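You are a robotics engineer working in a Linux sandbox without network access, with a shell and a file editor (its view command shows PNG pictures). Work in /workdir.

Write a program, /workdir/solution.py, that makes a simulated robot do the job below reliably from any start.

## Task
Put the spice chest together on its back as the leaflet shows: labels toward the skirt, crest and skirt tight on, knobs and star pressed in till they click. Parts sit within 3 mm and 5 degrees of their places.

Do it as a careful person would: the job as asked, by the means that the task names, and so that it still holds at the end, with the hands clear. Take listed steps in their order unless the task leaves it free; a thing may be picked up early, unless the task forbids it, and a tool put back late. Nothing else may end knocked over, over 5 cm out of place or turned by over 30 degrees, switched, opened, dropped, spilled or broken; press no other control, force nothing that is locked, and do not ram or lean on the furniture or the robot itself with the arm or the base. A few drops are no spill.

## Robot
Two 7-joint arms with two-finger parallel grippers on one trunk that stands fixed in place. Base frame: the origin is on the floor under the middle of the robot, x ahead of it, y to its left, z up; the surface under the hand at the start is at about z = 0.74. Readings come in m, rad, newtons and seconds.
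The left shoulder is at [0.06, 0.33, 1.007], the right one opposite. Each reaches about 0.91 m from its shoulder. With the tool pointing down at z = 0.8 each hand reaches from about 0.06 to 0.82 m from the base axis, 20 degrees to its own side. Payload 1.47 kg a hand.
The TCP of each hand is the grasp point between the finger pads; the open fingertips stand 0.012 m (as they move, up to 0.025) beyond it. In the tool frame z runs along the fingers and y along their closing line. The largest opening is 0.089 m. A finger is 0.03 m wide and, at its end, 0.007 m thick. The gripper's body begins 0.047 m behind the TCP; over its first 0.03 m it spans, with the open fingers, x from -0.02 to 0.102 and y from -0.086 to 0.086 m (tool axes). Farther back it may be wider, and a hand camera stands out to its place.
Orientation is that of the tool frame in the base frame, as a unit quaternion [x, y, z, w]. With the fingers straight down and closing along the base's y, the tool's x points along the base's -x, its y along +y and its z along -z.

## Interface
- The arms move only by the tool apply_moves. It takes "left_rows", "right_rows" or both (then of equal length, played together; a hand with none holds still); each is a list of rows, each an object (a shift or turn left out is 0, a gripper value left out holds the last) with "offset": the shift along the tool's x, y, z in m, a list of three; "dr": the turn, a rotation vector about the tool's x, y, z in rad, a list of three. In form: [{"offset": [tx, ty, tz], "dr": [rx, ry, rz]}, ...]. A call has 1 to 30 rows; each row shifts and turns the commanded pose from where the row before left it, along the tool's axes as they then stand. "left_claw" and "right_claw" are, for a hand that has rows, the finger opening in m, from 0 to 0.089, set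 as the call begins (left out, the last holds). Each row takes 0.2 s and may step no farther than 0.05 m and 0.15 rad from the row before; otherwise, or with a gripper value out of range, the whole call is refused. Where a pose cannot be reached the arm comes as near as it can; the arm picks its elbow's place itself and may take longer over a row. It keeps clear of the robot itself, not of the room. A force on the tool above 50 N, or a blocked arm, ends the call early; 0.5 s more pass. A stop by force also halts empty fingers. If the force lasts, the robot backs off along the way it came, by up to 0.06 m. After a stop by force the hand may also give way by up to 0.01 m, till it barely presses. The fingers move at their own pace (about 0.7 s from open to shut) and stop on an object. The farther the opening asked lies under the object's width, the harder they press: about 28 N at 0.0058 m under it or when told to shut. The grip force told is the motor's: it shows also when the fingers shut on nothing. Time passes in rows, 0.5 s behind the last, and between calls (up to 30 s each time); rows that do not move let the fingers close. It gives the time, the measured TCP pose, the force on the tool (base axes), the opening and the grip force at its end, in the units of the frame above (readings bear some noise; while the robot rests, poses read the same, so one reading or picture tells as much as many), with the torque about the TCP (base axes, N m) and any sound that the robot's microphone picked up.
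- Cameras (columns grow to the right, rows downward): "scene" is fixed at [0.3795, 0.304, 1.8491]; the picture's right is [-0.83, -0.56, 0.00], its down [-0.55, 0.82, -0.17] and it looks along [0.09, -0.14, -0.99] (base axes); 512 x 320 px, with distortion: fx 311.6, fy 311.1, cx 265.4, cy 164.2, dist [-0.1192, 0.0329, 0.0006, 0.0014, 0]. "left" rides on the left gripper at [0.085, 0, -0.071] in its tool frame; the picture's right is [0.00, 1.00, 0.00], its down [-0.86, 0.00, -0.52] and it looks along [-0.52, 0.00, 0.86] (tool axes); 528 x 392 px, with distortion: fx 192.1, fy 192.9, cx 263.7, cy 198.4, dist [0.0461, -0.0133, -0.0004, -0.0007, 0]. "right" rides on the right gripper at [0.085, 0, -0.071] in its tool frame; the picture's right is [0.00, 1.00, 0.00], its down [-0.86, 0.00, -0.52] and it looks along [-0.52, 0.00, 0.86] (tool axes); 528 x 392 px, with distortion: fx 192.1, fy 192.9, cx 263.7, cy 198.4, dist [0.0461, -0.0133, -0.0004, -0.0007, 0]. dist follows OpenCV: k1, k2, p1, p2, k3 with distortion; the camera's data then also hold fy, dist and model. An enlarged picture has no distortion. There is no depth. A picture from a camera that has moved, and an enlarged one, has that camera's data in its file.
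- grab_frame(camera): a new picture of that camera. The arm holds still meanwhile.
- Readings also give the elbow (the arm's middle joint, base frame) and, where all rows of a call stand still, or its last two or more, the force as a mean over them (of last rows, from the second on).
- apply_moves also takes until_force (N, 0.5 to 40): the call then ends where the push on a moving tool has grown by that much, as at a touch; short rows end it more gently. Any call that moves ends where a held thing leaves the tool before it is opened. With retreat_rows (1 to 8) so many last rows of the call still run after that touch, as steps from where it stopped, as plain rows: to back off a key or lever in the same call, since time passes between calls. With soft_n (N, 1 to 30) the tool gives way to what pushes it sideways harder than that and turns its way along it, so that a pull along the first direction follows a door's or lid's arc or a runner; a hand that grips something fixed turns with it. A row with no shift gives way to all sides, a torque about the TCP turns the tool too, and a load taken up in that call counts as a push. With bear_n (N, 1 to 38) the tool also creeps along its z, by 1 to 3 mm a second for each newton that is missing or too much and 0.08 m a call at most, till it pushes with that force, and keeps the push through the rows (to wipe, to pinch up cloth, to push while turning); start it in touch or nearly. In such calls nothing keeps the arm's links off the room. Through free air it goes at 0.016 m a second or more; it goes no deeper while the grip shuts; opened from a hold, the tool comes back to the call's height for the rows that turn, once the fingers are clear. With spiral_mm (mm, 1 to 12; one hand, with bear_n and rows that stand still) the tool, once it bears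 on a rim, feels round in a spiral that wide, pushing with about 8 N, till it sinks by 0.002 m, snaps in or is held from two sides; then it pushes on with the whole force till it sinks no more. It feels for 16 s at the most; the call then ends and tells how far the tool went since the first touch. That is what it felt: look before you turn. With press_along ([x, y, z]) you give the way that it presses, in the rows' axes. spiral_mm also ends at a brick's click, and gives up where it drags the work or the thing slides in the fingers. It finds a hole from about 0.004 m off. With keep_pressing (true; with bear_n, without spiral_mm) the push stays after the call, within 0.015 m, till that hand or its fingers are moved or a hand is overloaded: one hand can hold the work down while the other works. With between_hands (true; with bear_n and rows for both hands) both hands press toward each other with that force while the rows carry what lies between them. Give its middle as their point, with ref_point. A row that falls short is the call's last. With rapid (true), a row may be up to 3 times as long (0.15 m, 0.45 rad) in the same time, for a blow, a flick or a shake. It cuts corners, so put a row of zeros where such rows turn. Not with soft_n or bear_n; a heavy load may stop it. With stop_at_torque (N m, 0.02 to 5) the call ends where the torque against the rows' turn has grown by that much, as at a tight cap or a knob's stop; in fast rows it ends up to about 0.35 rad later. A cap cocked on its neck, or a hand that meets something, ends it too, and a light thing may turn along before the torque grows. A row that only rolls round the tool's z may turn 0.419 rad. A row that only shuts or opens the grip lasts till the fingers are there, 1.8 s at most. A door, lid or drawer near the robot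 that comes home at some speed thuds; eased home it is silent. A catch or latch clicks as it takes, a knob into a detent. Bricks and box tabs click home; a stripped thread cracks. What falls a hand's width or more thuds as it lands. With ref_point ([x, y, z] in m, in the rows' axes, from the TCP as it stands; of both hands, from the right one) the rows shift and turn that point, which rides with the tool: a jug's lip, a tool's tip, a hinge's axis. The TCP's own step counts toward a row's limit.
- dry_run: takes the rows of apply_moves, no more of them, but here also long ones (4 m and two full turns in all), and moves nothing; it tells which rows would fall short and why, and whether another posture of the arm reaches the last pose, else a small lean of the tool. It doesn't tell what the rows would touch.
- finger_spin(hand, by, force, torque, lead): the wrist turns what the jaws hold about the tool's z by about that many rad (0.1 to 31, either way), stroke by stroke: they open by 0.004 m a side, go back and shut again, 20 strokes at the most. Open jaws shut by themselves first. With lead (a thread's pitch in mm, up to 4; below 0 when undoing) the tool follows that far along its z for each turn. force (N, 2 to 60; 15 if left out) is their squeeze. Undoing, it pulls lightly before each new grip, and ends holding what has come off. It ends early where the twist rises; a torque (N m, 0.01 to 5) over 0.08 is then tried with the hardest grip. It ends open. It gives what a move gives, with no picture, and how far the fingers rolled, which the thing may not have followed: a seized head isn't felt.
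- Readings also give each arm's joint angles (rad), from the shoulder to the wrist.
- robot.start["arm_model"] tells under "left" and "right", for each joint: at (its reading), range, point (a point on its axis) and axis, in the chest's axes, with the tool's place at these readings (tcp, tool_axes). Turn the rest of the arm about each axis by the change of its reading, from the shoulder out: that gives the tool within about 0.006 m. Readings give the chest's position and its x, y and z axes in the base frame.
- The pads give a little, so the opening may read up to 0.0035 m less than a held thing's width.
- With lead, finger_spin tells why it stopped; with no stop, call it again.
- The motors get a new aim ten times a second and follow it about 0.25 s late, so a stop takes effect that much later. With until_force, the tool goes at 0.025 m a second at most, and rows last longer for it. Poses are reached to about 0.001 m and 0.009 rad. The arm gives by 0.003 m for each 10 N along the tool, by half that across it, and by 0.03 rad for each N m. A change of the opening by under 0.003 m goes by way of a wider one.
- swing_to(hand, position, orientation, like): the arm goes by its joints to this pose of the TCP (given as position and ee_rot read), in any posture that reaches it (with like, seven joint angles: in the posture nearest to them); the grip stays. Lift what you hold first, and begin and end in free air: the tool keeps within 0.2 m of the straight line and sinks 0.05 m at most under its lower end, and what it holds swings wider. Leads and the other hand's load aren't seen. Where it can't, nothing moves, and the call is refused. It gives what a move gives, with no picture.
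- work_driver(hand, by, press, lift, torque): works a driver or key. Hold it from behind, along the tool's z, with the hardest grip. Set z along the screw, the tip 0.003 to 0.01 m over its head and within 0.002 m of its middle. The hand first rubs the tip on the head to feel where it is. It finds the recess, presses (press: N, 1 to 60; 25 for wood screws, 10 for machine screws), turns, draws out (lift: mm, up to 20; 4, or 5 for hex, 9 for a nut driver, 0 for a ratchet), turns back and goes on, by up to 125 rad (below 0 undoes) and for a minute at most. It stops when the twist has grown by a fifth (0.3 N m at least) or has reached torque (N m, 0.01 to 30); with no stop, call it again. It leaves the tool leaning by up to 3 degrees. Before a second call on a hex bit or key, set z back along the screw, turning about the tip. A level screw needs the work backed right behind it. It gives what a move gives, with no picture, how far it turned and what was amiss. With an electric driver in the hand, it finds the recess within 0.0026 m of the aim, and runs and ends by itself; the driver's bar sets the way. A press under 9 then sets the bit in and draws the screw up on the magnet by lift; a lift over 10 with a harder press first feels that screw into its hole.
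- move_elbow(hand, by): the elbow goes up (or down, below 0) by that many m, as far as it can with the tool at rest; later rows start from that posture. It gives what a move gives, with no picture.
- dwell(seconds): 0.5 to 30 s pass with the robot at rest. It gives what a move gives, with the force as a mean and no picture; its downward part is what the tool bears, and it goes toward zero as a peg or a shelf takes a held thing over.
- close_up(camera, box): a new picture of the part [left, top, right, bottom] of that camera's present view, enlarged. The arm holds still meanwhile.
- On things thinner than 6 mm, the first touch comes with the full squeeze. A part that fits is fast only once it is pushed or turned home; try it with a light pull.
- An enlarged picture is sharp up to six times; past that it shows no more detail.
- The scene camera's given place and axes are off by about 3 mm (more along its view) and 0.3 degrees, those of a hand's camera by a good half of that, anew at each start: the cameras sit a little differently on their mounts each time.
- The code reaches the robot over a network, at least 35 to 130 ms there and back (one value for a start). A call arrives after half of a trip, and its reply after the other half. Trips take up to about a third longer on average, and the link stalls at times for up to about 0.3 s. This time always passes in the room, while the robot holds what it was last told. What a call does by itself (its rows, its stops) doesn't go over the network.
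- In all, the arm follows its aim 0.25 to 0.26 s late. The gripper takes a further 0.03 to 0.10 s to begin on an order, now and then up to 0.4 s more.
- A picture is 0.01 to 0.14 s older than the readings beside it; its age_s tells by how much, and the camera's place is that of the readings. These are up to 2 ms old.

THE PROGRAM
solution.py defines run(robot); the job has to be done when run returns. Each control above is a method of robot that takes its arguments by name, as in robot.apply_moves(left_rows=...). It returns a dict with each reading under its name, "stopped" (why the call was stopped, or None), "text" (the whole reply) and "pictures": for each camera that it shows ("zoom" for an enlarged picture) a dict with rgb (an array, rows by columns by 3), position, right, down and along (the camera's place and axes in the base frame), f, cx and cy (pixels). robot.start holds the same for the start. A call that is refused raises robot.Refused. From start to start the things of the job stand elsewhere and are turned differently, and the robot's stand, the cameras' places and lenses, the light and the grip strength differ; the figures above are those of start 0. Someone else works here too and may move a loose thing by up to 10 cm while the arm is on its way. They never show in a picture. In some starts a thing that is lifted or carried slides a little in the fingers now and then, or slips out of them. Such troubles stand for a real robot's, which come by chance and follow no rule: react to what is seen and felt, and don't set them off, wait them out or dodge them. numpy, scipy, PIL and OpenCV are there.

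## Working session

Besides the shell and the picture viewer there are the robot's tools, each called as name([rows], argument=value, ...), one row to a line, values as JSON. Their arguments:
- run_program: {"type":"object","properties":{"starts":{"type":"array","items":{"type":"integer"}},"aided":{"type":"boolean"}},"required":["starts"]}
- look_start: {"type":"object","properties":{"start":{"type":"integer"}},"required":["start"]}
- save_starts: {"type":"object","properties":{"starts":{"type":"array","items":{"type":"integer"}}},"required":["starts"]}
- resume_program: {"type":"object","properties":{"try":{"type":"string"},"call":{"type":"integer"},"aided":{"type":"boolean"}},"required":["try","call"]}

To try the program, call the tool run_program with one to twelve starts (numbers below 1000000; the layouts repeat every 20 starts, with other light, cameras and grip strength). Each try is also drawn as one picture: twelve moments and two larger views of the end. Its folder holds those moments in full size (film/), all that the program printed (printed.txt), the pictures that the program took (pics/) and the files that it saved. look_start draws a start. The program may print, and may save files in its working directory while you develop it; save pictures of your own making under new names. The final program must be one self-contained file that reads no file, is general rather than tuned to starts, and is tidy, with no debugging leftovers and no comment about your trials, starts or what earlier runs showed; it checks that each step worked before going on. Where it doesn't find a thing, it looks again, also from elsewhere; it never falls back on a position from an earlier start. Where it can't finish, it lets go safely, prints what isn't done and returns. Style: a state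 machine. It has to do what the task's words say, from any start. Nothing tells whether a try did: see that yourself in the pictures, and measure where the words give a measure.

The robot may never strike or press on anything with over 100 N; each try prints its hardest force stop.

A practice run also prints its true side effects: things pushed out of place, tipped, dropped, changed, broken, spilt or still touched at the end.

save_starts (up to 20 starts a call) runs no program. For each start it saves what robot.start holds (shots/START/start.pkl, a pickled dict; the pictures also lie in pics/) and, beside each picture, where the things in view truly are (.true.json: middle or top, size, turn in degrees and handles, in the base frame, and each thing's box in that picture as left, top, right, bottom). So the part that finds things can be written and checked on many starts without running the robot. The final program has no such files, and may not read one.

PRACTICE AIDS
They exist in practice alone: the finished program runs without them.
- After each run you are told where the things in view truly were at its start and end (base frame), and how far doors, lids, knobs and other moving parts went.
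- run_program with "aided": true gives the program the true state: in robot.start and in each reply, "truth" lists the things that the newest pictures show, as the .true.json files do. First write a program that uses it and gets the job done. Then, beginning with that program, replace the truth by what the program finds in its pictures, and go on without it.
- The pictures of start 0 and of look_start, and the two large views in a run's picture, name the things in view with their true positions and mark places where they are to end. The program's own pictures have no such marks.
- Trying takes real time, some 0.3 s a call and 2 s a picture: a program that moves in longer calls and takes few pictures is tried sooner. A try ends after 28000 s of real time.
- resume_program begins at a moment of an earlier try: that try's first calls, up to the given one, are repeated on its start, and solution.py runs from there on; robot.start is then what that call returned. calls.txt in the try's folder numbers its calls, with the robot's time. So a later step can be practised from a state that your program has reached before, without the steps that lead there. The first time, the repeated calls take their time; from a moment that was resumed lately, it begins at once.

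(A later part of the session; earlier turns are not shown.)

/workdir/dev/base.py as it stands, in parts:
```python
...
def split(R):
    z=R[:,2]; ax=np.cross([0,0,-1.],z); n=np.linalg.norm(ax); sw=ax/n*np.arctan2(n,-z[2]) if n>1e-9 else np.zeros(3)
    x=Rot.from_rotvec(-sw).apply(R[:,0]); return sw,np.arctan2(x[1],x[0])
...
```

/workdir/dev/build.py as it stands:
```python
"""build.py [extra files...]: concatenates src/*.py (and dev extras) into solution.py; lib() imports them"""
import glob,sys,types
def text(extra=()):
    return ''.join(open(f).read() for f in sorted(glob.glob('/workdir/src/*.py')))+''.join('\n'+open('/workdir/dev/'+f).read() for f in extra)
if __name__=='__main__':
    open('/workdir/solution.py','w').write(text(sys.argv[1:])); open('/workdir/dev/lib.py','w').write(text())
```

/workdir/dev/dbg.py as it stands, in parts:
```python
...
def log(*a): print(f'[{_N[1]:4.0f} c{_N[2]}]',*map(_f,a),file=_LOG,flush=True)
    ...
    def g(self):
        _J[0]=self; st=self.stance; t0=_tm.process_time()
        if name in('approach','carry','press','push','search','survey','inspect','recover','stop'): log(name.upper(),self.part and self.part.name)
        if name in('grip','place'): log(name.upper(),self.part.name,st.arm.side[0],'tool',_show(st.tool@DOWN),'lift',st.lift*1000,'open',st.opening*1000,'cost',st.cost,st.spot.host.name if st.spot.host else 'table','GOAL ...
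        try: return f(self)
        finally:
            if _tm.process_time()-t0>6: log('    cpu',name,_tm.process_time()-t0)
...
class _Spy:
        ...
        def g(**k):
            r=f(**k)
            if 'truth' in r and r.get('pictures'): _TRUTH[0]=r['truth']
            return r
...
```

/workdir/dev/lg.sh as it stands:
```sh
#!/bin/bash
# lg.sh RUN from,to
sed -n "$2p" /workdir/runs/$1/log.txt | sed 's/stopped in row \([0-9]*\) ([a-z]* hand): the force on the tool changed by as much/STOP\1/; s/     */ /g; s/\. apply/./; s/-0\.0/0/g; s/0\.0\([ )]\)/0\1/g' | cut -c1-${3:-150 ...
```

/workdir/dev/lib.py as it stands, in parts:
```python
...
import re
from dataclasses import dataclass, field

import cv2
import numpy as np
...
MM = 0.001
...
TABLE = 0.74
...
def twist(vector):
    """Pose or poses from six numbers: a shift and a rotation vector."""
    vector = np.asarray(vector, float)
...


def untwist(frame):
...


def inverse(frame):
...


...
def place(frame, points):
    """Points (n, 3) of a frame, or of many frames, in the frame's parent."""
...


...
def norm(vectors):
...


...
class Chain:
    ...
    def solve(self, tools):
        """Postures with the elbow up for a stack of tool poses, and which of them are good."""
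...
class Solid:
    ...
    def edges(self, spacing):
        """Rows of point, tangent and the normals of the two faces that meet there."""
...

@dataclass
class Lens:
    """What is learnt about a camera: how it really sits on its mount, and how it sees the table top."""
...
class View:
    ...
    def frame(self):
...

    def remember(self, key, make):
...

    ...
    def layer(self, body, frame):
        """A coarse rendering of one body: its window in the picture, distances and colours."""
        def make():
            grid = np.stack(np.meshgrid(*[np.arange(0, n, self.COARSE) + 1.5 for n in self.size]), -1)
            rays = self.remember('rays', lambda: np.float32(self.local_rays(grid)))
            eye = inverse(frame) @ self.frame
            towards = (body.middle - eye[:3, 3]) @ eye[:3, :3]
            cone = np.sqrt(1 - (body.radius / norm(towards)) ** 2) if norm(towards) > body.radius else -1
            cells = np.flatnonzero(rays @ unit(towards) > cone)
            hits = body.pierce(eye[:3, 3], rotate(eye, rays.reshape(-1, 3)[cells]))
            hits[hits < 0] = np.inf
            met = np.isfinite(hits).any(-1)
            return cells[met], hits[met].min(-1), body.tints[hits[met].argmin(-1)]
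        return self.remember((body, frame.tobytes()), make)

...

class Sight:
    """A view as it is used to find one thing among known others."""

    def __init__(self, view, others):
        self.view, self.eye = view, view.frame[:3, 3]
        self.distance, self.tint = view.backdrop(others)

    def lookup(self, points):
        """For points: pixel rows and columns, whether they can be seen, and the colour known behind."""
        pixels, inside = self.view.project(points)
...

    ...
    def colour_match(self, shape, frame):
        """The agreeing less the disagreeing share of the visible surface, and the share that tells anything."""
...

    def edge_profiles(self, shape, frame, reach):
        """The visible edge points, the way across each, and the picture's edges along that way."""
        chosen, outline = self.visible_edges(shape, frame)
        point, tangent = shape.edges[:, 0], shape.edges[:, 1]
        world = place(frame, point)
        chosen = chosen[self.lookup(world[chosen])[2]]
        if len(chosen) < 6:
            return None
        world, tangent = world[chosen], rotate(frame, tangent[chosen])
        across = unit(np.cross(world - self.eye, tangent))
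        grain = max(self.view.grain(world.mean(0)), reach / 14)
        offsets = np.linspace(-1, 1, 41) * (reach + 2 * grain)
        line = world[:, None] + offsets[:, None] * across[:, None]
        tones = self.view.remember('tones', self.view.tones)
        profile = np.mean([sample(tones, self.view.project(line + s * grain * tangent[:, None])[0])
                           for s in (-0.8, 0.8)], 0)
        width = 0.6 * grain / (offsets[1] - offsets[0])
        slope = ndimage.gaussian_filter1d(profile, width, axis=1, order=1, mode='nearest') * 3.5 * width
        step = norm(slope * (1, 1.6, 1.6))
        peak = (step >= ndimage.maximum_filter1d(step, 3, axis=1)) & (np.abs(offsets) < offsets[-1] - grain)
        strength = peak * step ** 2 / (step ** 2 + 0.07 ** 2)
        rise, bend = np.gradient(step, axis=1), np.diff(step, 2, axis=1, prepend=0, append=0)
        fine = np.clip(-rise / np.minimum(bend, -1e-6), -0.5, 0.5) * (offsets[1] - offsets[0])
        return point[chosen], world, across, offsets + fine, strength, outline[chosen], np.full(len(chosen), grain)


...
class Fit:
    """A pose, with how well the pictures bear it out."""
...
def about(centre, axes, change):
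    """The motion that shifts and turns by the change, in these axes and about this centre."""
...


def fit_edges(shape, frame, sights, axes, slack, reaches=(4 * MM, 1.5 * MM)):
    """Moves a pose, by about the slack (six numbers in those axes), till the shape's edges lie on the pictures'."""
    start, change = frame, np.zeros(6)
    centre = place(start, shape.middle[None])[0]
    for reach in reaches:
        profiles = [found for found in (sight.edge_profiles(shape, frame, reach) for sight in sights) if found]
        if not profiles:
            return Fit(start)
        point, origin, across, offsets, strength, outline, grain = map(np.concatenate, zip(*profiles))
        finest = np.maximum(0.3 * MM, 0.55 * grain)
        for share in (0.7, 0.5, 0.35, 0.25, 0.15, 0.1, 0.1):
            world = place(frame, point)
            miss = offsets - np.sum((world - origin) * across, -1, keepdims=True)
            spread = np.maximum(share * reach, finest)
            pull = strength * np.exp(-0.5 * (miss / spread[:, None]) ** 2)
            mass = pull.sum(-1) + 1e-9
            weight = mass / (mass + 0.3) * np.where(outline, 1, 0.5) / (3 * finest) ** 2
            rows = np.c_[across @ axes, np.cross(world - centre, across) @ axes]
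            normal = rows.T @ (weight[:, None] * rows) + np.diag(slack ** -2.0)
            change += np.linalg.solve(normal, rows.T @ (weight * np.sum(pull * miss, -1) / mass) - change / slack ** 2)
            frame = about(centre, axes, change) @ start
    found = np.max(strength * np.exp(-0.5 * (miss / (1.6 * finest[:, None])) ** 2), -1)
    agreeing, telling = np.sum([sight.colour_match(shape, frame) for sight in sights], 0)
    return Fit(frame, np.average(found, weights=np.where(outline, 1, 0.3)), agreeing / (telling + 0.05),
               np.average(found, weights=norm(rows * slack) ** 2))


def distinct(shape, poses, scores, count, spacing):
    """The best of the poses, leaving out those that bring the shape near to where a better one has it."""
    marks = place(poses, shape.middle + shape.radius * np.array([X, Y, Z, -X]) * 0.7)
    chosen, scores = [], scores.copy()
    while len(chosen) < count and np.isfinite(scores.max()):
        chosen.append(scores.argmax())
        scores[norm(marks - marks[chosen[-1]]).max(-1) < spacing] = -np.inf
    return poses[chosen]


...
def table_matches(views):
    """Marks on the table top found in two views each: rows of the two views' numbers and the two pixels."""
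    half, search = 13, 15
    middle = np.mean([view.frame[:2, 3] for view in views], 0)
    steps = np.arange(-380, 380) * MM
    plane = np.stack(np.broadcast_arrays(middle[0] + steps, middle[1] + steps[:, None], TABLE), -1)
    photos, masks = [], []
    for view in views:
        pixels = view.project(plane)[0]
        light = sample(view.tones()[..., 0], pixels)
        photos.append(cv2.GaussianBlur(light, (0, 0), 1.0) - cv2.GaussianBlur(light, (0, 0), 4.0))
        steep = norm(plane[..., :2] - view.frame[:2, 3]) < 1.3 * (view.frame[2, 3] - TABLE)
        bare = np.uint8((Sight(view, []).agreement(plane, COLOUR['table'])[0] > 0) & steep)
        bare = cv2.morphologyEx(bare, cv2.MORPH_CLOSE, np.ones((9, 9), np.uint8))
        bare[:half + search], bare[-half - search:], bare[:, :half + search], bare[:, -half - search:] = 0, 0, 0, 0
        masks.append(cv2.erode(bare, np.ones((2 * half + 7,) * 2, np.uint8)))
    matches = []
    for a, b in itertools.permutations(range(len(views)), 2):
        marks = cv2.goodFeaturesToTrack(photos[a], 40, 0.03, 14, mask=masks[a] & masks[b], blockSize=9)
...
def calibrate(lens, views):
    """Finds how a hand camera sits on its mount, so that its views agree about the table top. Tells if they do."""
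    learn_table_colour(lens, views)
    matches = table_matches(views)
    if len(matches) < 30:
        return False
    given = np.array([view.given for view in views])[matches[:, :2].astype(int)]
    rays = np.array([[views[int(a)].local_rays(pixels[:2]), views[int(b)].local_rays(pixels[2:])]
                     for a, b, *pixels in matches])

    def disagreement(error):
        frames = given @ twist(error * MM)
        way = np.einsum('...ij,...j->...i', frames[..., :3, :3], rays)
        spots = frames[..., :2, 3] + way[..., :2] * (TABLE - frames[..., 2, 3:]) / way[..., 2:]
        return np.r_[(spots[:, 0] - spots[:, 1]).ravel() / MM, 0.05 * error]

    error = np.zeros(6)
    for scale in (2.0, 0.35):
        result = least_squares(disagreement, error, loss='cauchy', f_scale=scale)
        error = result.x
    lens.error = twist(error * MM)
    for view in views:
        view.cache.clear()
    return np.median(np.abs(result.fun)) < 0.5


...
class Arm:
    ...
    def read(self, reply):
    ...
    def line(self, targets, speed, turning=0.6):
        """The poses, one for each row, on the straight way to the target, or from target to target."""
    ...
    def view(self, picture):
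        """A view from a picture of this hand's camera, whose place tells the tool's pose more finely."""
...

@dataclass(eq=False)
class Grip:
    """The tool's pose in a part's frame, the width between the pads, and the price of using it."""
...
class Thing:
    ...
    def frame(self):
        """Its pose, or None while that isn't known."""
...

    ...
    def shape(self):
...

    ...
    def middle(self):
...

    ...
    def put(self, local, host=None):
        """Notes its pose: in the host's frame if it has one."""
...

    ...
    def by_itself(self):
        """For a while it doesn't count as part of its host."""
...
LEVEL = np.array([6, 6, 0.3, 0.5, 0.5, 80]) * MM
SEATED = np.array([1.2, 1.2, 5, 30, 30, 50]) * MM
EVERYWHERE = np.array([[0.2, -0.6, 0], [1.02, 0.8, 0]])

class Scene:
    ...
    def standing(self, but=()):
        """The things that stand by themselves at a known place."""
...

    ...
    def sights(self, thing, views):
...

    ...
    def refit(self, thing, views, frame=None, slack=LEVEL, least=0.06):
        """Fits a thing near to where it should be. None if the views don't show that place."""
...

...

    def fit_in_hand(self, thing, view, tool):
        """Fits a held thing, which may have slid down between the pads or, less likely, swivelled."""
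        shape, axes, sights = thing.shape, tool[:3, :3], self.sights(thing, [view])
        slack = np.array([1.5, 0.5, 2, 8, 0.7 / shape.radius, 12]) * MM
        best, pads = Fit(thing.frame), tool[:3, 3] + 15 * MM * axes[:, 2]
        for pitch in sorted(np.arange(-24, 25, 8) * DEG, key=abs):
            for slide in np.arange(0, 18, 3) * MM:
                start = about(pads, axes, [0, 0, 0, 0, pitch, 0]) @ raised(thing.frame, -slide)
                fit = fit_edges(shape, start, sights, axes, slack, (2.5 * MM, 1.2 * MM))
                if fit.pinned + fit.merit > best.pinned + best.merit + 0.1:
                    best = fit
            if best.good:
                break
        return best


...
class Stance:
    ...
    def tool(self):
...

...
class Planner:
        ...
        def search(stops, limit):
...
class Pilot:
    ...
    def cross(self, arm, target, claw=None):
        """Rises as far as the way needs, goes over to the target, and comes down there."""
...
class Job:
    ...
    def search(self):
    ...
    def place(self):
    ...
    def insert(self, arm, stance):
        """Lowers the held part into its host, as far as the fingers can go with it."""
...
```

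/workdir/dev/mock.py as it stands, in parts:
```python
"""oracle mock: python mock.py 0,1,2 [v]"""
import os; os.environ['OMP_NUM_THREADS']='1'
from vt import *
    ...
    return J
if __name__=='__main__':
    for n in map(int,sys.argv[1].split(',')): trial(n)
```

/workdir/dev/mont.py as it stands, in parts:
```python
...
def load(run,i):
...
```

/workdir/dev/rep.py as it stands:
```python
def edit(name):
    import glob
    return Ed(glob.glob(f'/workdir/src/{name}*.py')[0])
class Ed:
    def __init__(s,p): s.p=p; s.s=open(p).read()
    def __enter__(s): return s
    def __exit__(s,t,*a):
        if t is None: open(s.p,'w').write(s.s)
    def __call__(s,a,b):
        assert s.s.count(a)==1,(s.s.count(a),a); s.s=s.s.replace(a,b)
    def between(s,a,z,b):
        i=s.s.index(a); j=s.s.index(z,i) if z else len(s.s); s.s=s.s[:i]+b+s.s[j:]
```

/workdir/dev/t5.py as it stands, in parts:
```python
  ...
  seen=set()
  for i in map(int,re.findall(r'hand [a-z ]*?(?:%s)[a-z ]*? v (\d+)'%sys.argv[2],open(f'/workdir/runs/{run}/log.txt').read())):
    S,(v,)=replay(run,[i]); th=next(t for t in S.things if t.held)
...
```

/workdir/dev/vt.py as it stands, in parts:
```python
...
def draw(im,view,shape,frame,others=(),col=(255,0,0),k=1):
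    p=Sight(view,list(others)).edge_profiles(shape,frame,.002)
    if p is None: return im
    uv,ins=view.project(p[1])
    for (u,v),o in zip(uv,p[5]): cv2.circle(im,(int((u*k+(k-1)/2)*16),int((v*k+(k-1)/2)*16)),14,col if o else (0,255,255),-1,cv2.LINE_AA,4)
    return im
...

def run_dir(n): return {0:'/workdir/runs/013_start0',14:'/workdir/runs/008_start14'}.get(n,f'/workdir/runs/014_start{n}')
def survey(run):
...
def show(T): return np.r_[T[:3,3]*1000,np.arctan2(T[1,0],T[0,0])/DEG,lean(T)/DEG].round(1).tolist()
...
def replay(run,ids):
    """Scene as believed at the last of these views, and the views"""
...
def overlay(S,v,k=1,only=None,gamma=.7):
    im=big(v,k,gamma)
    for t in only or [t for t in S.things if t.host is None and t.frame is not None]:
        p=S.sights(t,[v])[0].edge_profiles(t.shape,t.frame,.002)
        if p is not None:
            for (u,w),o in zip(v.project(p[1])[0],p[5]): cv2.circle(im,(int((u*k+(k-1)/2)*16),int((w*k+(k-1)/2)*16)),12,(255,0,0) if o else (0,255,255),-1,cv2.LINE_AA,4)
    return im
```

View /tmp/a.png

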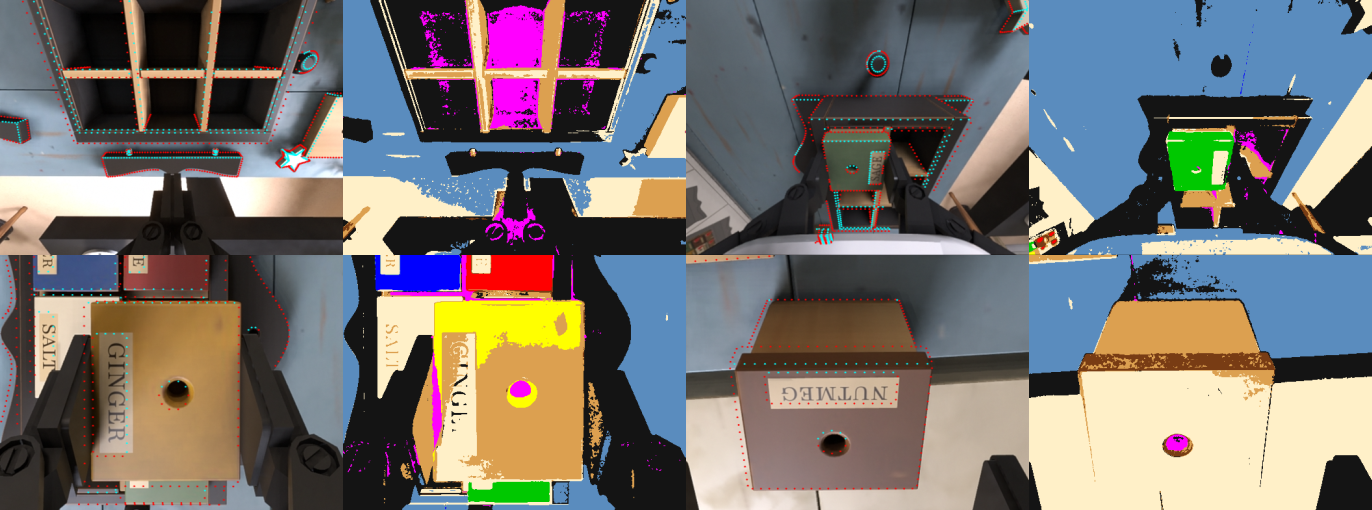

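```bash
cd /workdir/dev; cat > ba.py <<'EOF'
"""ba.py runs: lens errors from the table alone, from a bundle over the things, and from the truth"""
import os; os.environ['OMP_NUM_THREADS']='1'
from vt import *
import sys
def true_frames(S,truth):
    out={}
    for t in S.standing():
        if t in S.pegs or t in S.fixtures: continue
        c=[x for x in truth if t.name.split()[0] in x['name'] and norm(t.middle[:2]-x['centre'][:2])<.01 and x['tilt']<2]
        if c:
            F=t.frame.copy(); F[:2,3]+=c[0]['centre'][:2]-t.middle[:2]; F[2,3]=TABLE; out[t]=F
    return out
def bundle(S,V,lenses,things,slack,reaches=(3*MM,2*MM,1.5*MM)):
    n=6*len(lenses)+6*len(things); prior=np.r_[np.tile([3*MM,3*MM,5*MM,.005,.005,.005],len(lenses)),np.tile(slack,len(things))]
    total=np.zeros(n); total[:6*len(lenses)]=np.concatenate([untwist(l.error) for l in lenses])
    for reach in reaches:
        rows=[];data=[]
        for v in V: v.cache={k:x for k,x in v.cache.items() if isinstance(k,str)}
        for i,t in enumerate(things):
            for s in S.sights(t,V):
                p=s.edge_profiles(t.shape,t.frame,reach)
                if p is None: continue
                point,world,across,offsets,strength,outline,grain=p
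                R=np.zeros((len(world),n)); k=6*(len(lenses)+i); R[:,k:k+6]=np.c_[across,np.cross(world-t.middle,across)]
                A=s.view.frame[:3,:3]; k=6*[l is s.view.lens for l in lenses].index(True); R[:,k:k+6]=-np.c_[across@A,np.cross(world-s.eye,across)@A]
                data.append((R,offsets,strength,outline,grain))
        R,offsets,strength,outline,grain=map(np.concatenate,zip(*data)); finest=np.maximum(.3*MM,.55*grain); x=np.zeros(n)
        for share in (.7,.5,.35,.25,.15,.1):
            miss=offsets-(R@x)[:,None]; spread=np.maximum(share*reach,finest)
            pull=strength*np.exp(-.5*(miss/spread[:,None])**2); mass=pull.sum(-1)+1e-9
            w=mass/(mass+.3)*np.where(outline,1,.5)/(3*finest)**2
            x+=np.linalg.solve(R.T@(w[:,None]*R)+np.diag(prior**-2.),R.T@(w*np.sum(pull*miss,-1)/mass)-(x+total)/prior**2)
        total+=x
        for i,l in enumerate(lenses): l.error=l.error@twist(x[6*i:6*i+6])
        for i,t in enumerate(things): k=6*(len(lenses)+i); t.put(about(t.middle,np.eye(3),x[k:k+6])@t.frame)
    found=np.max(strength*np.exp(-0.5*(miss/(1.6*finest[:,None]))**2),-1)
    return np.average(found,weights=np.where(outline,1,.3))
def setup(run):
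    S,V=replay(run,range(1,12)); S2,_=replay(run,[12]); L={}
    for v,i in zip(V,range(1,12)):
        cam=load('/workdir/runs/'+run,i)['cam']
        if cam not in L:
            j=next(j for j in range(12,200) if load('/workdir/runs/'+run,j)['cam']==cam); L[cam]=Lens(*load('/workdir/runs/'+run,j)['lens'])
        v.lens=L[cam]
    return S2,V,[L['left'],L['right']]
if __name__=='__main__':
  for run in sys.argv[1].split(','):
    S,V,L=setup(run); print(run); pr=lambda s,*a: print('  ',s,*[(untwist(l.error)*1000).round(1) for l in L],*a)
    T=true_frames(S,V[-1].truth); err=lambda: np.sqrt(np.mean([norm(t.frame[:2,3]-F[:2,3])**2 for t,F in T.items()])).round(5)*1000
    pr('table ',err()); t0=time.process_time()
    q=bundle(S,V,L,S.standing(),LEVEL); pr('bundle',err(),round(q,3),round(time.process_time()-t0,1))
    for t,F in T.items(): t.put(F)
    q=bundle(S,V,L,S.standing(),np.array([.3,.3,.1,.3,.3,20])*MM); pr('truth ',err(),round(q,3))
EOF
python ba.py 017_start3,017_start9,017_start14,017_start0
```

```text
017_start3
   table  [ 0.7  0.2  1.5  0.8 -0.8  0.9] [ 2.  -0.7  4.6 -2.6 -0.6 -0.8] 1.27
   bundle [ 0.9 -0.8  2.6 -1.8 -1.4  0.1] [ 0.6 -1.   3.2 -3.8  3.2 -0.7] 1.11 0.758 5.5
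   truth  [ 1.  -0.7  2.4 -1.7 -1.7  0.3] [ 0.7 -1.   3.  -4.   2.9 -0.6] 0.65 0.753
017_start9
   table  [ 1.8  1.2 -0.3  0.1  0.2  3.7] [ 0.3 -1.3 -1.7 -5.3  0.2 -0.2] 0.54
   bundle [1.7 1.3 0.2 0.7 0.1 4.7] [ 0.4 -0.7 -1.  -3.  -0.2  0.7] 0.57 0.792 6.8
   truth  [1.8 1.4 0.1 0.9 0.  4.4] [ 0.4 -0.8 -1.  -3.2 -0.4  0.7] 0.35 0.791
017_start14
   table  [-0.6  2.2 -0.4 -0.7  1.4 -2. ] [-0.1  1.2  1.7 -2.1 -0.   1. ] 0.87
   bundle [-0.6  2.2 -0.3 -0.8  1.3 -1.9] [-0.   0.4  1.3 -4.5 -0.1  0.6] 0.88 0.808 5.9
   truth  [-0.6  2.5 -0.3 -0.2  1.3 -2.1] [-0.2  0.2  1.3 -4.9  0.3  0.5] 0.65 0.805
017_start0
   table  [-0.7  0.5  2.7 -0.2 -2.4  0.8] [-1.4 -1.1  2.8 -4.8  1.8 -0.7] 0.53
   bundle [-0.7  0.6  3.2  0.2 -2.7  0.7] [-1.6 -0.8  3.4 -3.7  2.  -0.4] 0.62 0.825 7.2
   truth  [-0.7  0.7  3.   0.4 -2.7  0.4] [-1.4 -1.   3.3 -4.1  1.7 -0.3] 0.39 0.823
```

```bash
cd /workdir/dev; cat > /tmp/e.py <<'EOF'
import sys; sys.path.insert(0,'/workdir/dev')
from rep import edit
with edit('40') as r:
    r('''        """The visible edge points, the way across each, and the picture's edges along that way."""''',
      '''        """The shape's visible edges with what the picture shows across them; None if there are hardly any."""''')
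    r('''        point, tangent = shape.edges[:, 0], shape.edges[:, 1]
        world = place(frame, point)
        chosen = chosen[self.lookup(world[chosen])[2]]''','''        world, tangent = place(frame, shape.edges[:, 0]), shape.edges[:, 1]
        chosen = chosen[self.lookup(world[chosen])[2]]''')
    r('''        return point[chosen], world, across, offsets + fine, strength, outline[chosen], np.full(len(chosen), grain)
''','''        return Edges(world, across, offsets + fine, strength, outline[chosen], np.full(len(chosen), grain))
''')
    r('''class Sight:
''','''class Edges(NamedTuple):
    """Points on a shape's edges, and for each the edges that a picture shows near to it."""
    points: np.ndarray
    across: np.ndarray          # the way across the edge
    offsets: np.ndarray         # distances along that way
    strength: np.ndarray        # how clear an edge lies at each distance
    outline: np.ndarray         # whether the point is on an outline
    grain: np.ndarray           # the size of a pixel there

    @classmethod
    def join(cls, many):
        return cls(*map(np.concatenate, zip(*many)))

    def motions(self, centre, axes):
        """How each point moves across its edge with shifts along, and turns about, axes through a centre."""
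        return np.c_[self.across @ axes, np.cross(self.points - centre, self.across) @ axes]

    def settle(self, motions, reach, slack, change):
        """The step of some numbers, which should stay within about the slack, that brings the points onto edges.

        Also tells how well each point then lies on one. The numbers have already moved by the change.
        """
        finest, step = np.maximum(0.3 * MM, 0.55 * self.grain), np.zeros(len(slack))
        for share in (0.7, 0.5, 0.35, 0.25, 0.15, 0.1, 0.1):
            miss = self.offsets - (motions @ step)[:, None]
            pull = self.strength * np.exp(-0.5 * (miss / np.maximum(share * reach, finest)[:, None]) ** 2)
            mass = pull.sum(-1) + 1e-9
            weight = mass / (mass + 0.3) * np.where(self.outline, 1, 0.5) / (3 * finest) ** 2
            step += np.linalg.solve(motions.T @ (weight[:, None] * motions) + np.diag(slack ** -2.0),
                                    motions.T @ (weight * np.sum(pull * miss, -1) / mass) - (change + step) / slack ** 2)
        return step, np.max(self.strength * np.exp(-0.5 * (miss / (1.6 * finest[:, None])) ** 2), -1)


class Sight:
''')
    r.between('''        point, origin, across, offsets, strength, outline, grain = map''','''def distinct(''','''        edges = Edges.join(profiles)
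        motions = edges.motions(centre, axes)
        step, found = edges.settle(motions, reach, slack, change)
        change += step
        frame = about(centre, axes, change) @ start
    agreeing, telling = np.sum([sight.colour_match(shape, frame) for sight in sights], 0)
    return Fit(frame, np.average(found, weights=np.where(edges.outline, 1, 0.3)), agreeing / (telling + 0.05),
               np.average(found, weights=norm(motions * slack) ** 2))


''')
with edit('00') as r:
    r('''from dataclasses import dataclass, field
''','''from dataclasses import dataclass, field
from typing import NamedTuple
''')
with edit('60') as r:
    r('''EVERYWHERE =''','''MOUNTED = np.array([3, 3, 5, 5, 5, 5]) * MM
EVERYWHERE =''')
    r('''    def fit_in_hand(self''','''    def adjust(self, views, lenses):
        """Refines how the cameras sit on their mounts, together with the poses of all things that they show."""
        things = self.standing()
        unknowns = [*lenses, *things]
        slack = np.ravel([MOUNTED] * len(lenses) + [LEVEL] * len(things))
        change = np.ravel([untwist(lens.error) for lens in lenses] + [np.zeros(6)] * len(things))
        for reach in (3 * MM, 2 * MM, 1.5 * MM):
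            profiles, motions = [], []
            for thing in things:
                for sight in self.sights(thing, views):
                    if edges := sight.edge_profiles(thing.shape, thing.frame, reach):
                        rows = np.zeros((len(edges.points), len(unknowns), 6))
                        rows[:, unknowns.index(thing)] = edges.motions(thing.middle, np.eye(3))
                        rows[:, unknowns.index(sight.view.lens)] = -edges.motions(sight.eye, sight.view.frame[:3, :3])
                        profiles.append(edges)
                        motions.append(rows.reshape(len(rows), -1))
            if not profiles:
                return
            step = Edges.join(profiles).settle(np.concatenate(motions), reach, slack, change)[0]
            change += step
            for unknown, own in zip(unknowns, step.reshape(-1, 6)):
                if unknown in lenses:
                    unknown.error = unknown.error @ twist(own)
                else:
                    unknown.put(about(unknown.middle, np.eye(3), own) @ unknown.frame)

    def fit_in_hand(self''')
with edit('40') as r:
    r('''@dataclass
class Lens:''','''@dataclass(eq=False)
class Lens:''')
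    r('''        return self.remember((body, frame.tobytes()), make)''','''        return self.remember((body, (inverse(frame) @ self.frame).tobytes()), make)''')
with edit('45') as r:
    r('''    for view in views:
        view.cache.clear()
    return np.median(np.abs(result.fun)) < 0.5
''','''    for view in views:
        view.cache.clear()
''')
    r('''        return False
''','''        return
''')
    r(''' about the table top. Tells if they do."""''',''' about the table top."""''')
    r('''        result = least_squares(disagreement, error, loss='cauchy', f_scale=scale)
        error = result.x
''','''        error = least_squares(disagreement, error, loss='cauchy', f_scale=scale).x
''')
EOF
python /tmp/e.py; cd ..; python dev/build.py; cd dev; sed -i 's/p\[1\])\[0\],p\[5\]/p.points)[0],p.outline/; s/view.project(p\[1\])/view.project(p.points)/; s/zip(uv,p\[5\])/zip(uv,p.outline)/' vt.py
cat > sc.py <<'EOF'
"""sc.py runs: scores of true and false fits -> /tmp/sc_RUN.pkl"""
import os; os.environ['OMP_NUM_THREADS']='1'
from vt import *
from ba import setup
import sys,re
rng=np.random.default_rng(0)
def lenses(run):
    f=f'/workdir/runs/{run}/lens2.pkl'
    if not os.path.exists(f):
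        S,V,L=setup(run); S.adjust(V,L); pickle.dump([(l.error,l.table) for l in L],open(f,'wb')); print(run,[(untwist(l.error)*1000).round(1) for l in L])
    return dict(zip(('left','right'),[Lens(*x) for x in pickle.load(open(f,'rb'))]))
def cases(run,last=999):
    L=lenses(run); log=open(f'/workdir/runs/{run}/log.txt').read().splitlines(); state=''
    for l in log:
        m=re.match(r'\[.*?\] ([A-Z]+) ',l)
        if m and m[1]!='SETBACK': state=m[1]
        m=re.search(r'fit ([a-z ]+?) v (\d+) (\w+)',l)
        if not m or state in('SEARCH','SURVEY','INSPECT') or m[3]=='UNSEEN' or int(m[2])>last: continue
        i=int(m[2]); S,(v,)=replay(run,[i]); v.lens=L[load('/workdir/runs/'+run,i)['cam']]
        c=[t for t in S.things if t.name==m[1] and t.frame is not None and not t.held]
        if not c: continue
        t=min(c,key=lambda t:norm(t.middle-v.tool[:3,3]))
        yield state,i,S,v,t,m[3]
if __name__=='__main__':
  for spec in sys.argv[1].split(','):
    run,last=spec.split(':'); out=[]
    for state,i,S,v,t,was in cases(run,int(last)):
        T=[x for x in v.truth if t.name.split()[0] in x['name']]
        right=any(norm(t.middle[:2]-x['centre'][:2])<.006 for x in T) or (was=='ok' and t in S.pegs+S.fixtures)
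        if not right: continue
        with t.by_itself():
            f=S.refit(t,[v])
            if not f: continue
            f=S.refit(t,[v],f.frame) or f; out.append((run,i,state,t.name,0,f.outline,f.colour,f.pinned))
            for d in (7,12,30,70):
                a=rng.uniform(0,7); F=about(t.middle,np.eye(3),[d*MM*np.cos(a),d*MM*np.sin(a),0,0,0,rng.normal()*d*.003])@t.frame; g=S.refit(t,[v],F)
                if g and norm(place(g.frame,t.shape.middle[None])[0]-place(f.frame,t.shape.middle[None])[0])>.0035: out.append((run,i,state,t.name,d,g.outline,g.colour,g.pinned))
    pickle.dump(out,open(f'/tmp/sc_{run}.pkl','wb'))
EOF
(python sc.py 017_start3:119,017_start0:83 > /tmp/o1 2>&1 &); python sc.py 017_start9:999,017_start14:94; sleep 15; cat /tmp/o1
```

```text
017_start9 [array([1.7, 1.3, 0.2, 0.7, 0.1, 4.7]), array([ 0.4, -0.7, -1. , -3. , -0.2,  0.7])]
017_start14 [array([-0.6,  2.2, -0.3, -0.8,  1.3, -1.9]), array([-0. ,  0.4,  1.3, -4.5, -0.1,  0.6])]
017_start3 [array([ 0.9, -0.8,  2.6, -1.8, -1.4,  0.1]), array([ 0.6, -1. ,  3.2, -3.8,  3.2, -0.7])]
017_start0 [array([-0.7,  0.6,  3.2,  0.2, -2.7,  0.7]), array([-1.6, -0.8,  3.4, -3.7,  2. , -0.4])]
```

```bash
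cd /workdir/dev; cat > scp.py <<'EOF'
import pickle,glob,numpy as np,cv2,sys
D=[r for f in glob.glob('/tmp/sc_*.pkl') for r in pickle.load(open(f,'rb'))]
G={'case':['case'],'drawer':['drawer'],'board':['crest','skirt'],'divider':['divider'],'peg':['knob','star'],'fixt':['rack','peg board']}
ims=[]
for g,names in G.items():
    im=np.full((400,400,3),255,np.uint8); P=lambda o,c:(int(o*400),int(200-c*200))
    for o in np.arange(0,1,.1): cv2.line(im,P(o,-1),P(o,1),(225,)*3); cv2.line(im,P(0,2*o-1),P(1,2*o-1),(225,)*3)
    cv2.polylines(im,[np.array([P(.55,1),P(.55,.575),P(.7,.2),P(1,.2)])],False,(0,0,0))
    for r in sorted(D,key=lambda r:-r[4]):
        if any(n in r[3] for n in names): cv2.circle(im,P(r[5],r[6]),2,{0:(0,160,0),7:(0,200,255),12:(0,100,255),30:(0,0,255),70:(255,0,255)}[r[4]],-1)
    cv2.putText(im,g,(5,15),0,.5,(0,0,0)); ims.append(im)
cv2.imwrite('/tmp/a.png',np.vstack([np.hstack(ims[:3]),np.hstack(ims[3:])]))
for r in D:
    if r[4]==0 and (r[5]+.4*r[6]<.8 or r[6]<.25): print(r[0][4:],*r[1:4],np.round(r[5:],2))
EOF
python scp.py
```

```text
start3 34 PUSH case [0.55 0.48 0.61]
start3 109 PLACE yellow drawer [0.81 0.2  0.76]
start3 112 APPROACH brown drawer [0.87 0.06 0.87]
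start14 94 APPROACH knob [0.61 0.39 0.57]
```

View /tmp/a.png

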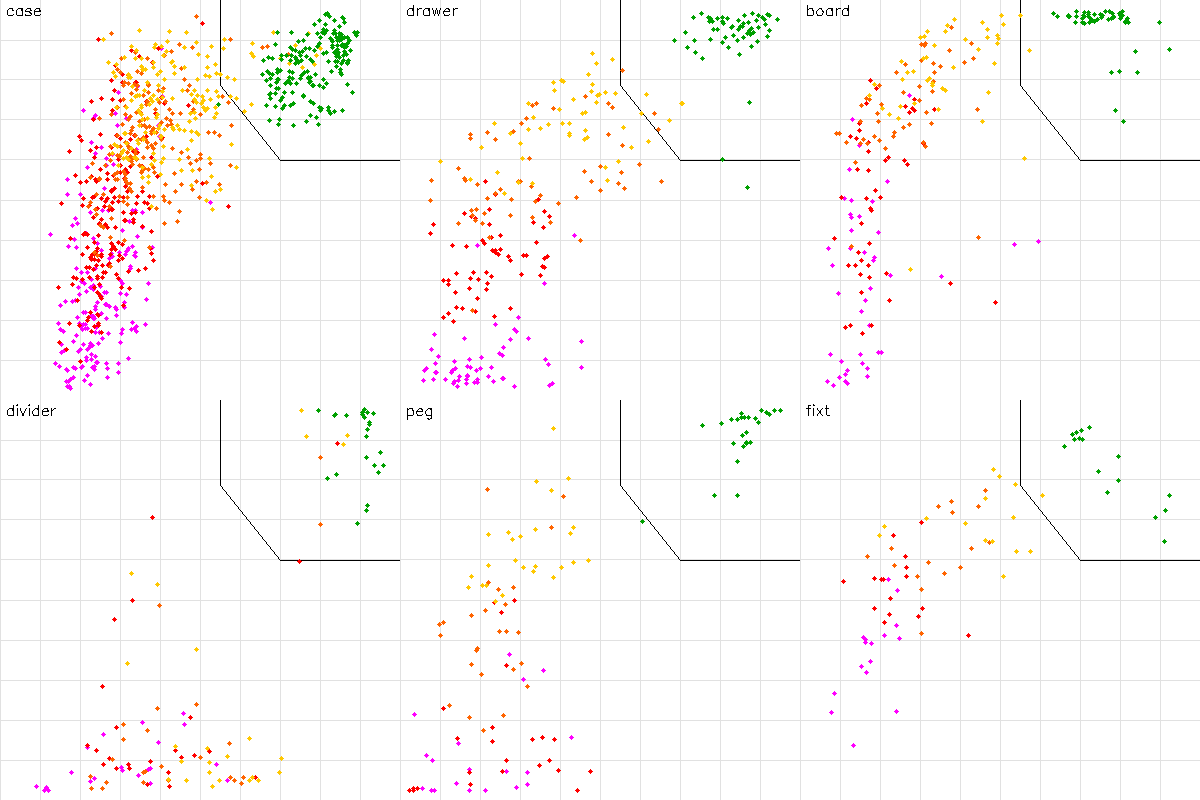

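```bash
cd /workdir; for d in runs/015_* runs/016_* runs/017_*; do echo "== $d $(grep -c '\] GRIP' $d/log.txt) grips"; grep -E 'hand [a-z ]+ v' $d/log.txt | awk -F'[()]' '{split($2,a," "); if (a[3]<-2.2 || $0 ~ /BAD/) print}' | sed 's/   */ /g' | cut -c1-100 | head -8; done; dev/lg.sh 016_start9 92,100
```

```text
== runs/015_start3 5 grips
[ 159 c85] hand short divider v 28 ok 0.88 0.69 (12.2 -0.2 -17.9 0.1 -18.5 0.3) lean 18.60
== runs/016_start14 11 grips
== runs/016_start3 4 grips
[ 130 c64] hand short divider v 21 ok 0.93 0.51 (-2.7 0.0 -7.6 -0.0 6.7 -0.1) lean 6.71
[ 294 c159] hand short divider v 49 ok 0.81 0.70 (19.1 -0.1 -8.5 -0.0 -34.1 -0.1) lean 34.04
[ 298 c164] hand short divider v 51 ok 0.86 0.95 (5.7 0.0 -11.0 -0.0 -16.8 -0.0) lean 16.74
[ 305 c169] hand short divider v 53 ok 0.89 0.34 (23.4 0.1 -12.0 0.1 -23.9 -0.1) lean 23.95
== runs/016_start9 13 grips
== runs/017_start0 13 grips
== runs/017_start14 22 grips
[ 516 c329] hand knob v 95 ok 0.79 0.80 (-0.8 -0.6 -4.5 0.0 -1.2 0.0) lean 1.34
[ 605 c367] hand knob v 106 ok 0.85 0.71 (-0.4 -0.2 -2.7 0.1 -0.1 -0.0) lean 0.37
== runs/017_start3 15 grips
[ 133 c64] hand short divider v 21 ok 0.93 0.46 (-0.3 -0.1 -3.5 0.1 -0.1 -0.4) lean 0.07
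[ 185 c101] hand skirt v 31 BAD 0.79 0.20 (0.5 0.1 1.4 -0.0 -0.3 0.2) lean 0.32
[ 373 c215] hand green drawer v 68 ok 0.80 0.84 (-0.5 -1.0 -7.4 0.3 -0.5 -0.0) lean 0.75
[ 558 c337] hand yellow drawer v 106 BAD 0.90 -0.08 (-0.2 0.8 -2.5 -0.6 0.0 0.0) lean 0.50
== runs/017_start9 21 grips
[ 154 c82] hand short divider v 26 ok 0.92 0.63 (0.2 -0.2 -16.2 0.1 -0.1 0.0) lean 0.26
[ 351 c216] hand cream drawer v 64 ok 0.78 0.79 (0.1 -0.2 -3.7 0.1 -0.3 -0.2) lean 0.60
[ 495 c303] hand star v 87 BAD 0.48 0.85 (7.8 0.4 2.0 -0.0 -23.7 0.1) lean 23.53
[ 167 c96] APPROACH crest
[ 171 c98] fit crest v 32 ok 0.75 0.93 (-0.6 -1.0 0.2 0 0 -0.1)
[ 171 c98] GRIP crest l tool (554.6 466.1 765.9 -66.9 0) lift 0.00 open 71.00 cost 0.03 table 
[ 174 c99] . l 8   F (1.0 0.4 0.3) T (-0.3 -0.1 0.1) w 70.70 off (0.2 0.1 0)
[ 175 c100] . l 1   F (-0.9 0.1 0.8) T (0.2 -0.1 0) w 56.00 off (0 0.1 0.1)
[ 177 c101] CARRY crest
[ 178 c102] . swing l 0 stopped (left hand): the held thing left the tool; the commanded pose   F (0 -0.3 0.4) T (0.3 0.4 0.1) w 0.00 off (-49.2 77.3 
[ 178 c102] SETBACK crest : the left arm was stopped: stopped (left hand): the held thing left the tool; the commanded pose is now the measured one
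[ 178 c102] RECOVER crest
```

```bash
cd /workdir/dev; python t5.py 017_start9,017_start3 'divider' all; ./lg.sh 017_start9 72,96 120
```

```text
start9 16 long  err [0.0, -0.5, -0.8, 0.3] 1.18 0.84 0.4s | before [0.1, -0.2, -0.5, 0.2]
start9 21 short err [0.5, -0.4, -0.1, 0.1] 1.14 0.92 0.4s | before [0.3, -0.3, 0.3, 0.0]
start9 26 short err [-0.5, -0.1, -0.4, -0.7] 1.17 0.87 0.4s | before [-0.8, -0.3, 15.8, -0.8]
start3 16 long  err [-0.0, -0.3, 0.3, 0.1] 1.20 0.84 0.4s | before [-0.3, 0.1, 0.5, 0.1]
start3 21 short err [1.3, -0.1, 0.8, 0.1] 1.11 0.88 0.4s | before [1.0, -0.2, 4.3, 0.1]
start3 26 short err [0.9, 0.4, 0.4, 0.3] 1.08 0.88 0.3s | before [0.7, -0.1, 0.7, 0.2]
[ 154 c82] hand short divider v 26 ok 0.92 0.63 (0.2 -0.2 -16.2 0.1 -0.1 0) lean 0.26
[ 154 c83] fit case v 27 ok 0.85 0.77 (0.2 0.2 0 0 0 0)
[ 154 c83] PLACE short divider l tool (573.5 264.0 822.4 90.1 0.1) lift 5.61 open 13.00 cost 0.06 case GOAL
[ 156 c84] . l 4   F (-0.3 -0.5 -0.7) T (0.2 0.1 0.2) w 5.70 off (0.1 -0.1 57.5)
[ 161 c85] . l 24   F (2.1 -1.5 -0.2) T (-1.0 -0.9 0.7) w 5.70 off (0 -0.7 50.6)
[ 162 c86] . l 3   F (-0.3 -1.9 0.2) T (-0.9 0.4 0.1) w 5.70 off (0.4 0.2 43.5)
[ 162 c87] fit case v 28 ok 0.87 0.73 (-0.4 0.5 -0.1 0 0 -0.2)
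[ 165 c88] . l 8   F (-0.5 0.5 -0.2) T (0.2 0.2 -0.1) w 5.70 off (-0.4 0.1 5.1)
[ 167 c91] fit case v 29 ok 0.86 0.80 (-0.2 0.8 -0.1 0 0 -0.2)
[ 167 c91] fit short divider v 29 ok 0.88 0.92 (0.1 -0.1 1.8 0.1 0.1 0.1)
[ 167 c91] APPROACH crest
[ 174 c94] fit crest v 30 ok 0.73 0.92 (-0.2 -0.4 0.4 0 0 -0.1)
[ 174 c94] GRIP crest l tool (555.3 466.0 766.1 -66.9 0) lift 0.00 open 71.00 cost 0.03 table 
[ 176 c95] . l 8   F (0.5 0 0.5) T (0.4 -0.1 0) w 70.90 off (0.1 -0.6 -0.2)
[ 178 c96] . l 1   F (-0.5 -0.6 0.3) T (-0.1 -0.3 -0.1) w 55.90 off (-0.1 -0.8 -0.1)
[ 179 c97] CARRY crest
[ 182 c99] hand crest v 31 ok 0.77 0.90 (0.4 0.2 0.8 0 -0.1 -0.2) lean 0.18
[ 182 c100] fit case v 32 ok 0.82 0.83 (-0.4 -0.3 0.1 0 0 0)
[ 182 c100] PLACE crest l tool (605.2 408.1 764.6 0.1 0.1) lift 0.00 open 63.00 cost 0.05 case GOAL
[ 185 c101] . l 7 STOP7  F (0.3 -0.3 0.5) T (0.2 -0.4 0.2) w 55.90 off (1.3 0.5 1.3)
[ 187 c104] fit case v 33 ok 0.82 0.76 (0.2 -0.2 0.1 0 0 0)
[ 187 c104] fit crest v 33 ok 0.76 0.92 (1.3 0.7 0.3 0 0 -0.1)
[ 187 c104] PUSH crest
[ 193 c107] . l 1   F (-0.3 0.9 0) T (-0.2 -0.1 -0.3) w 0.00 off (-0.7 -67.8 119.9)
[ 193 c108] fit case v 34 ok 0.84 0.83 (0.2 0.2 -0.2 0 0 0)
```

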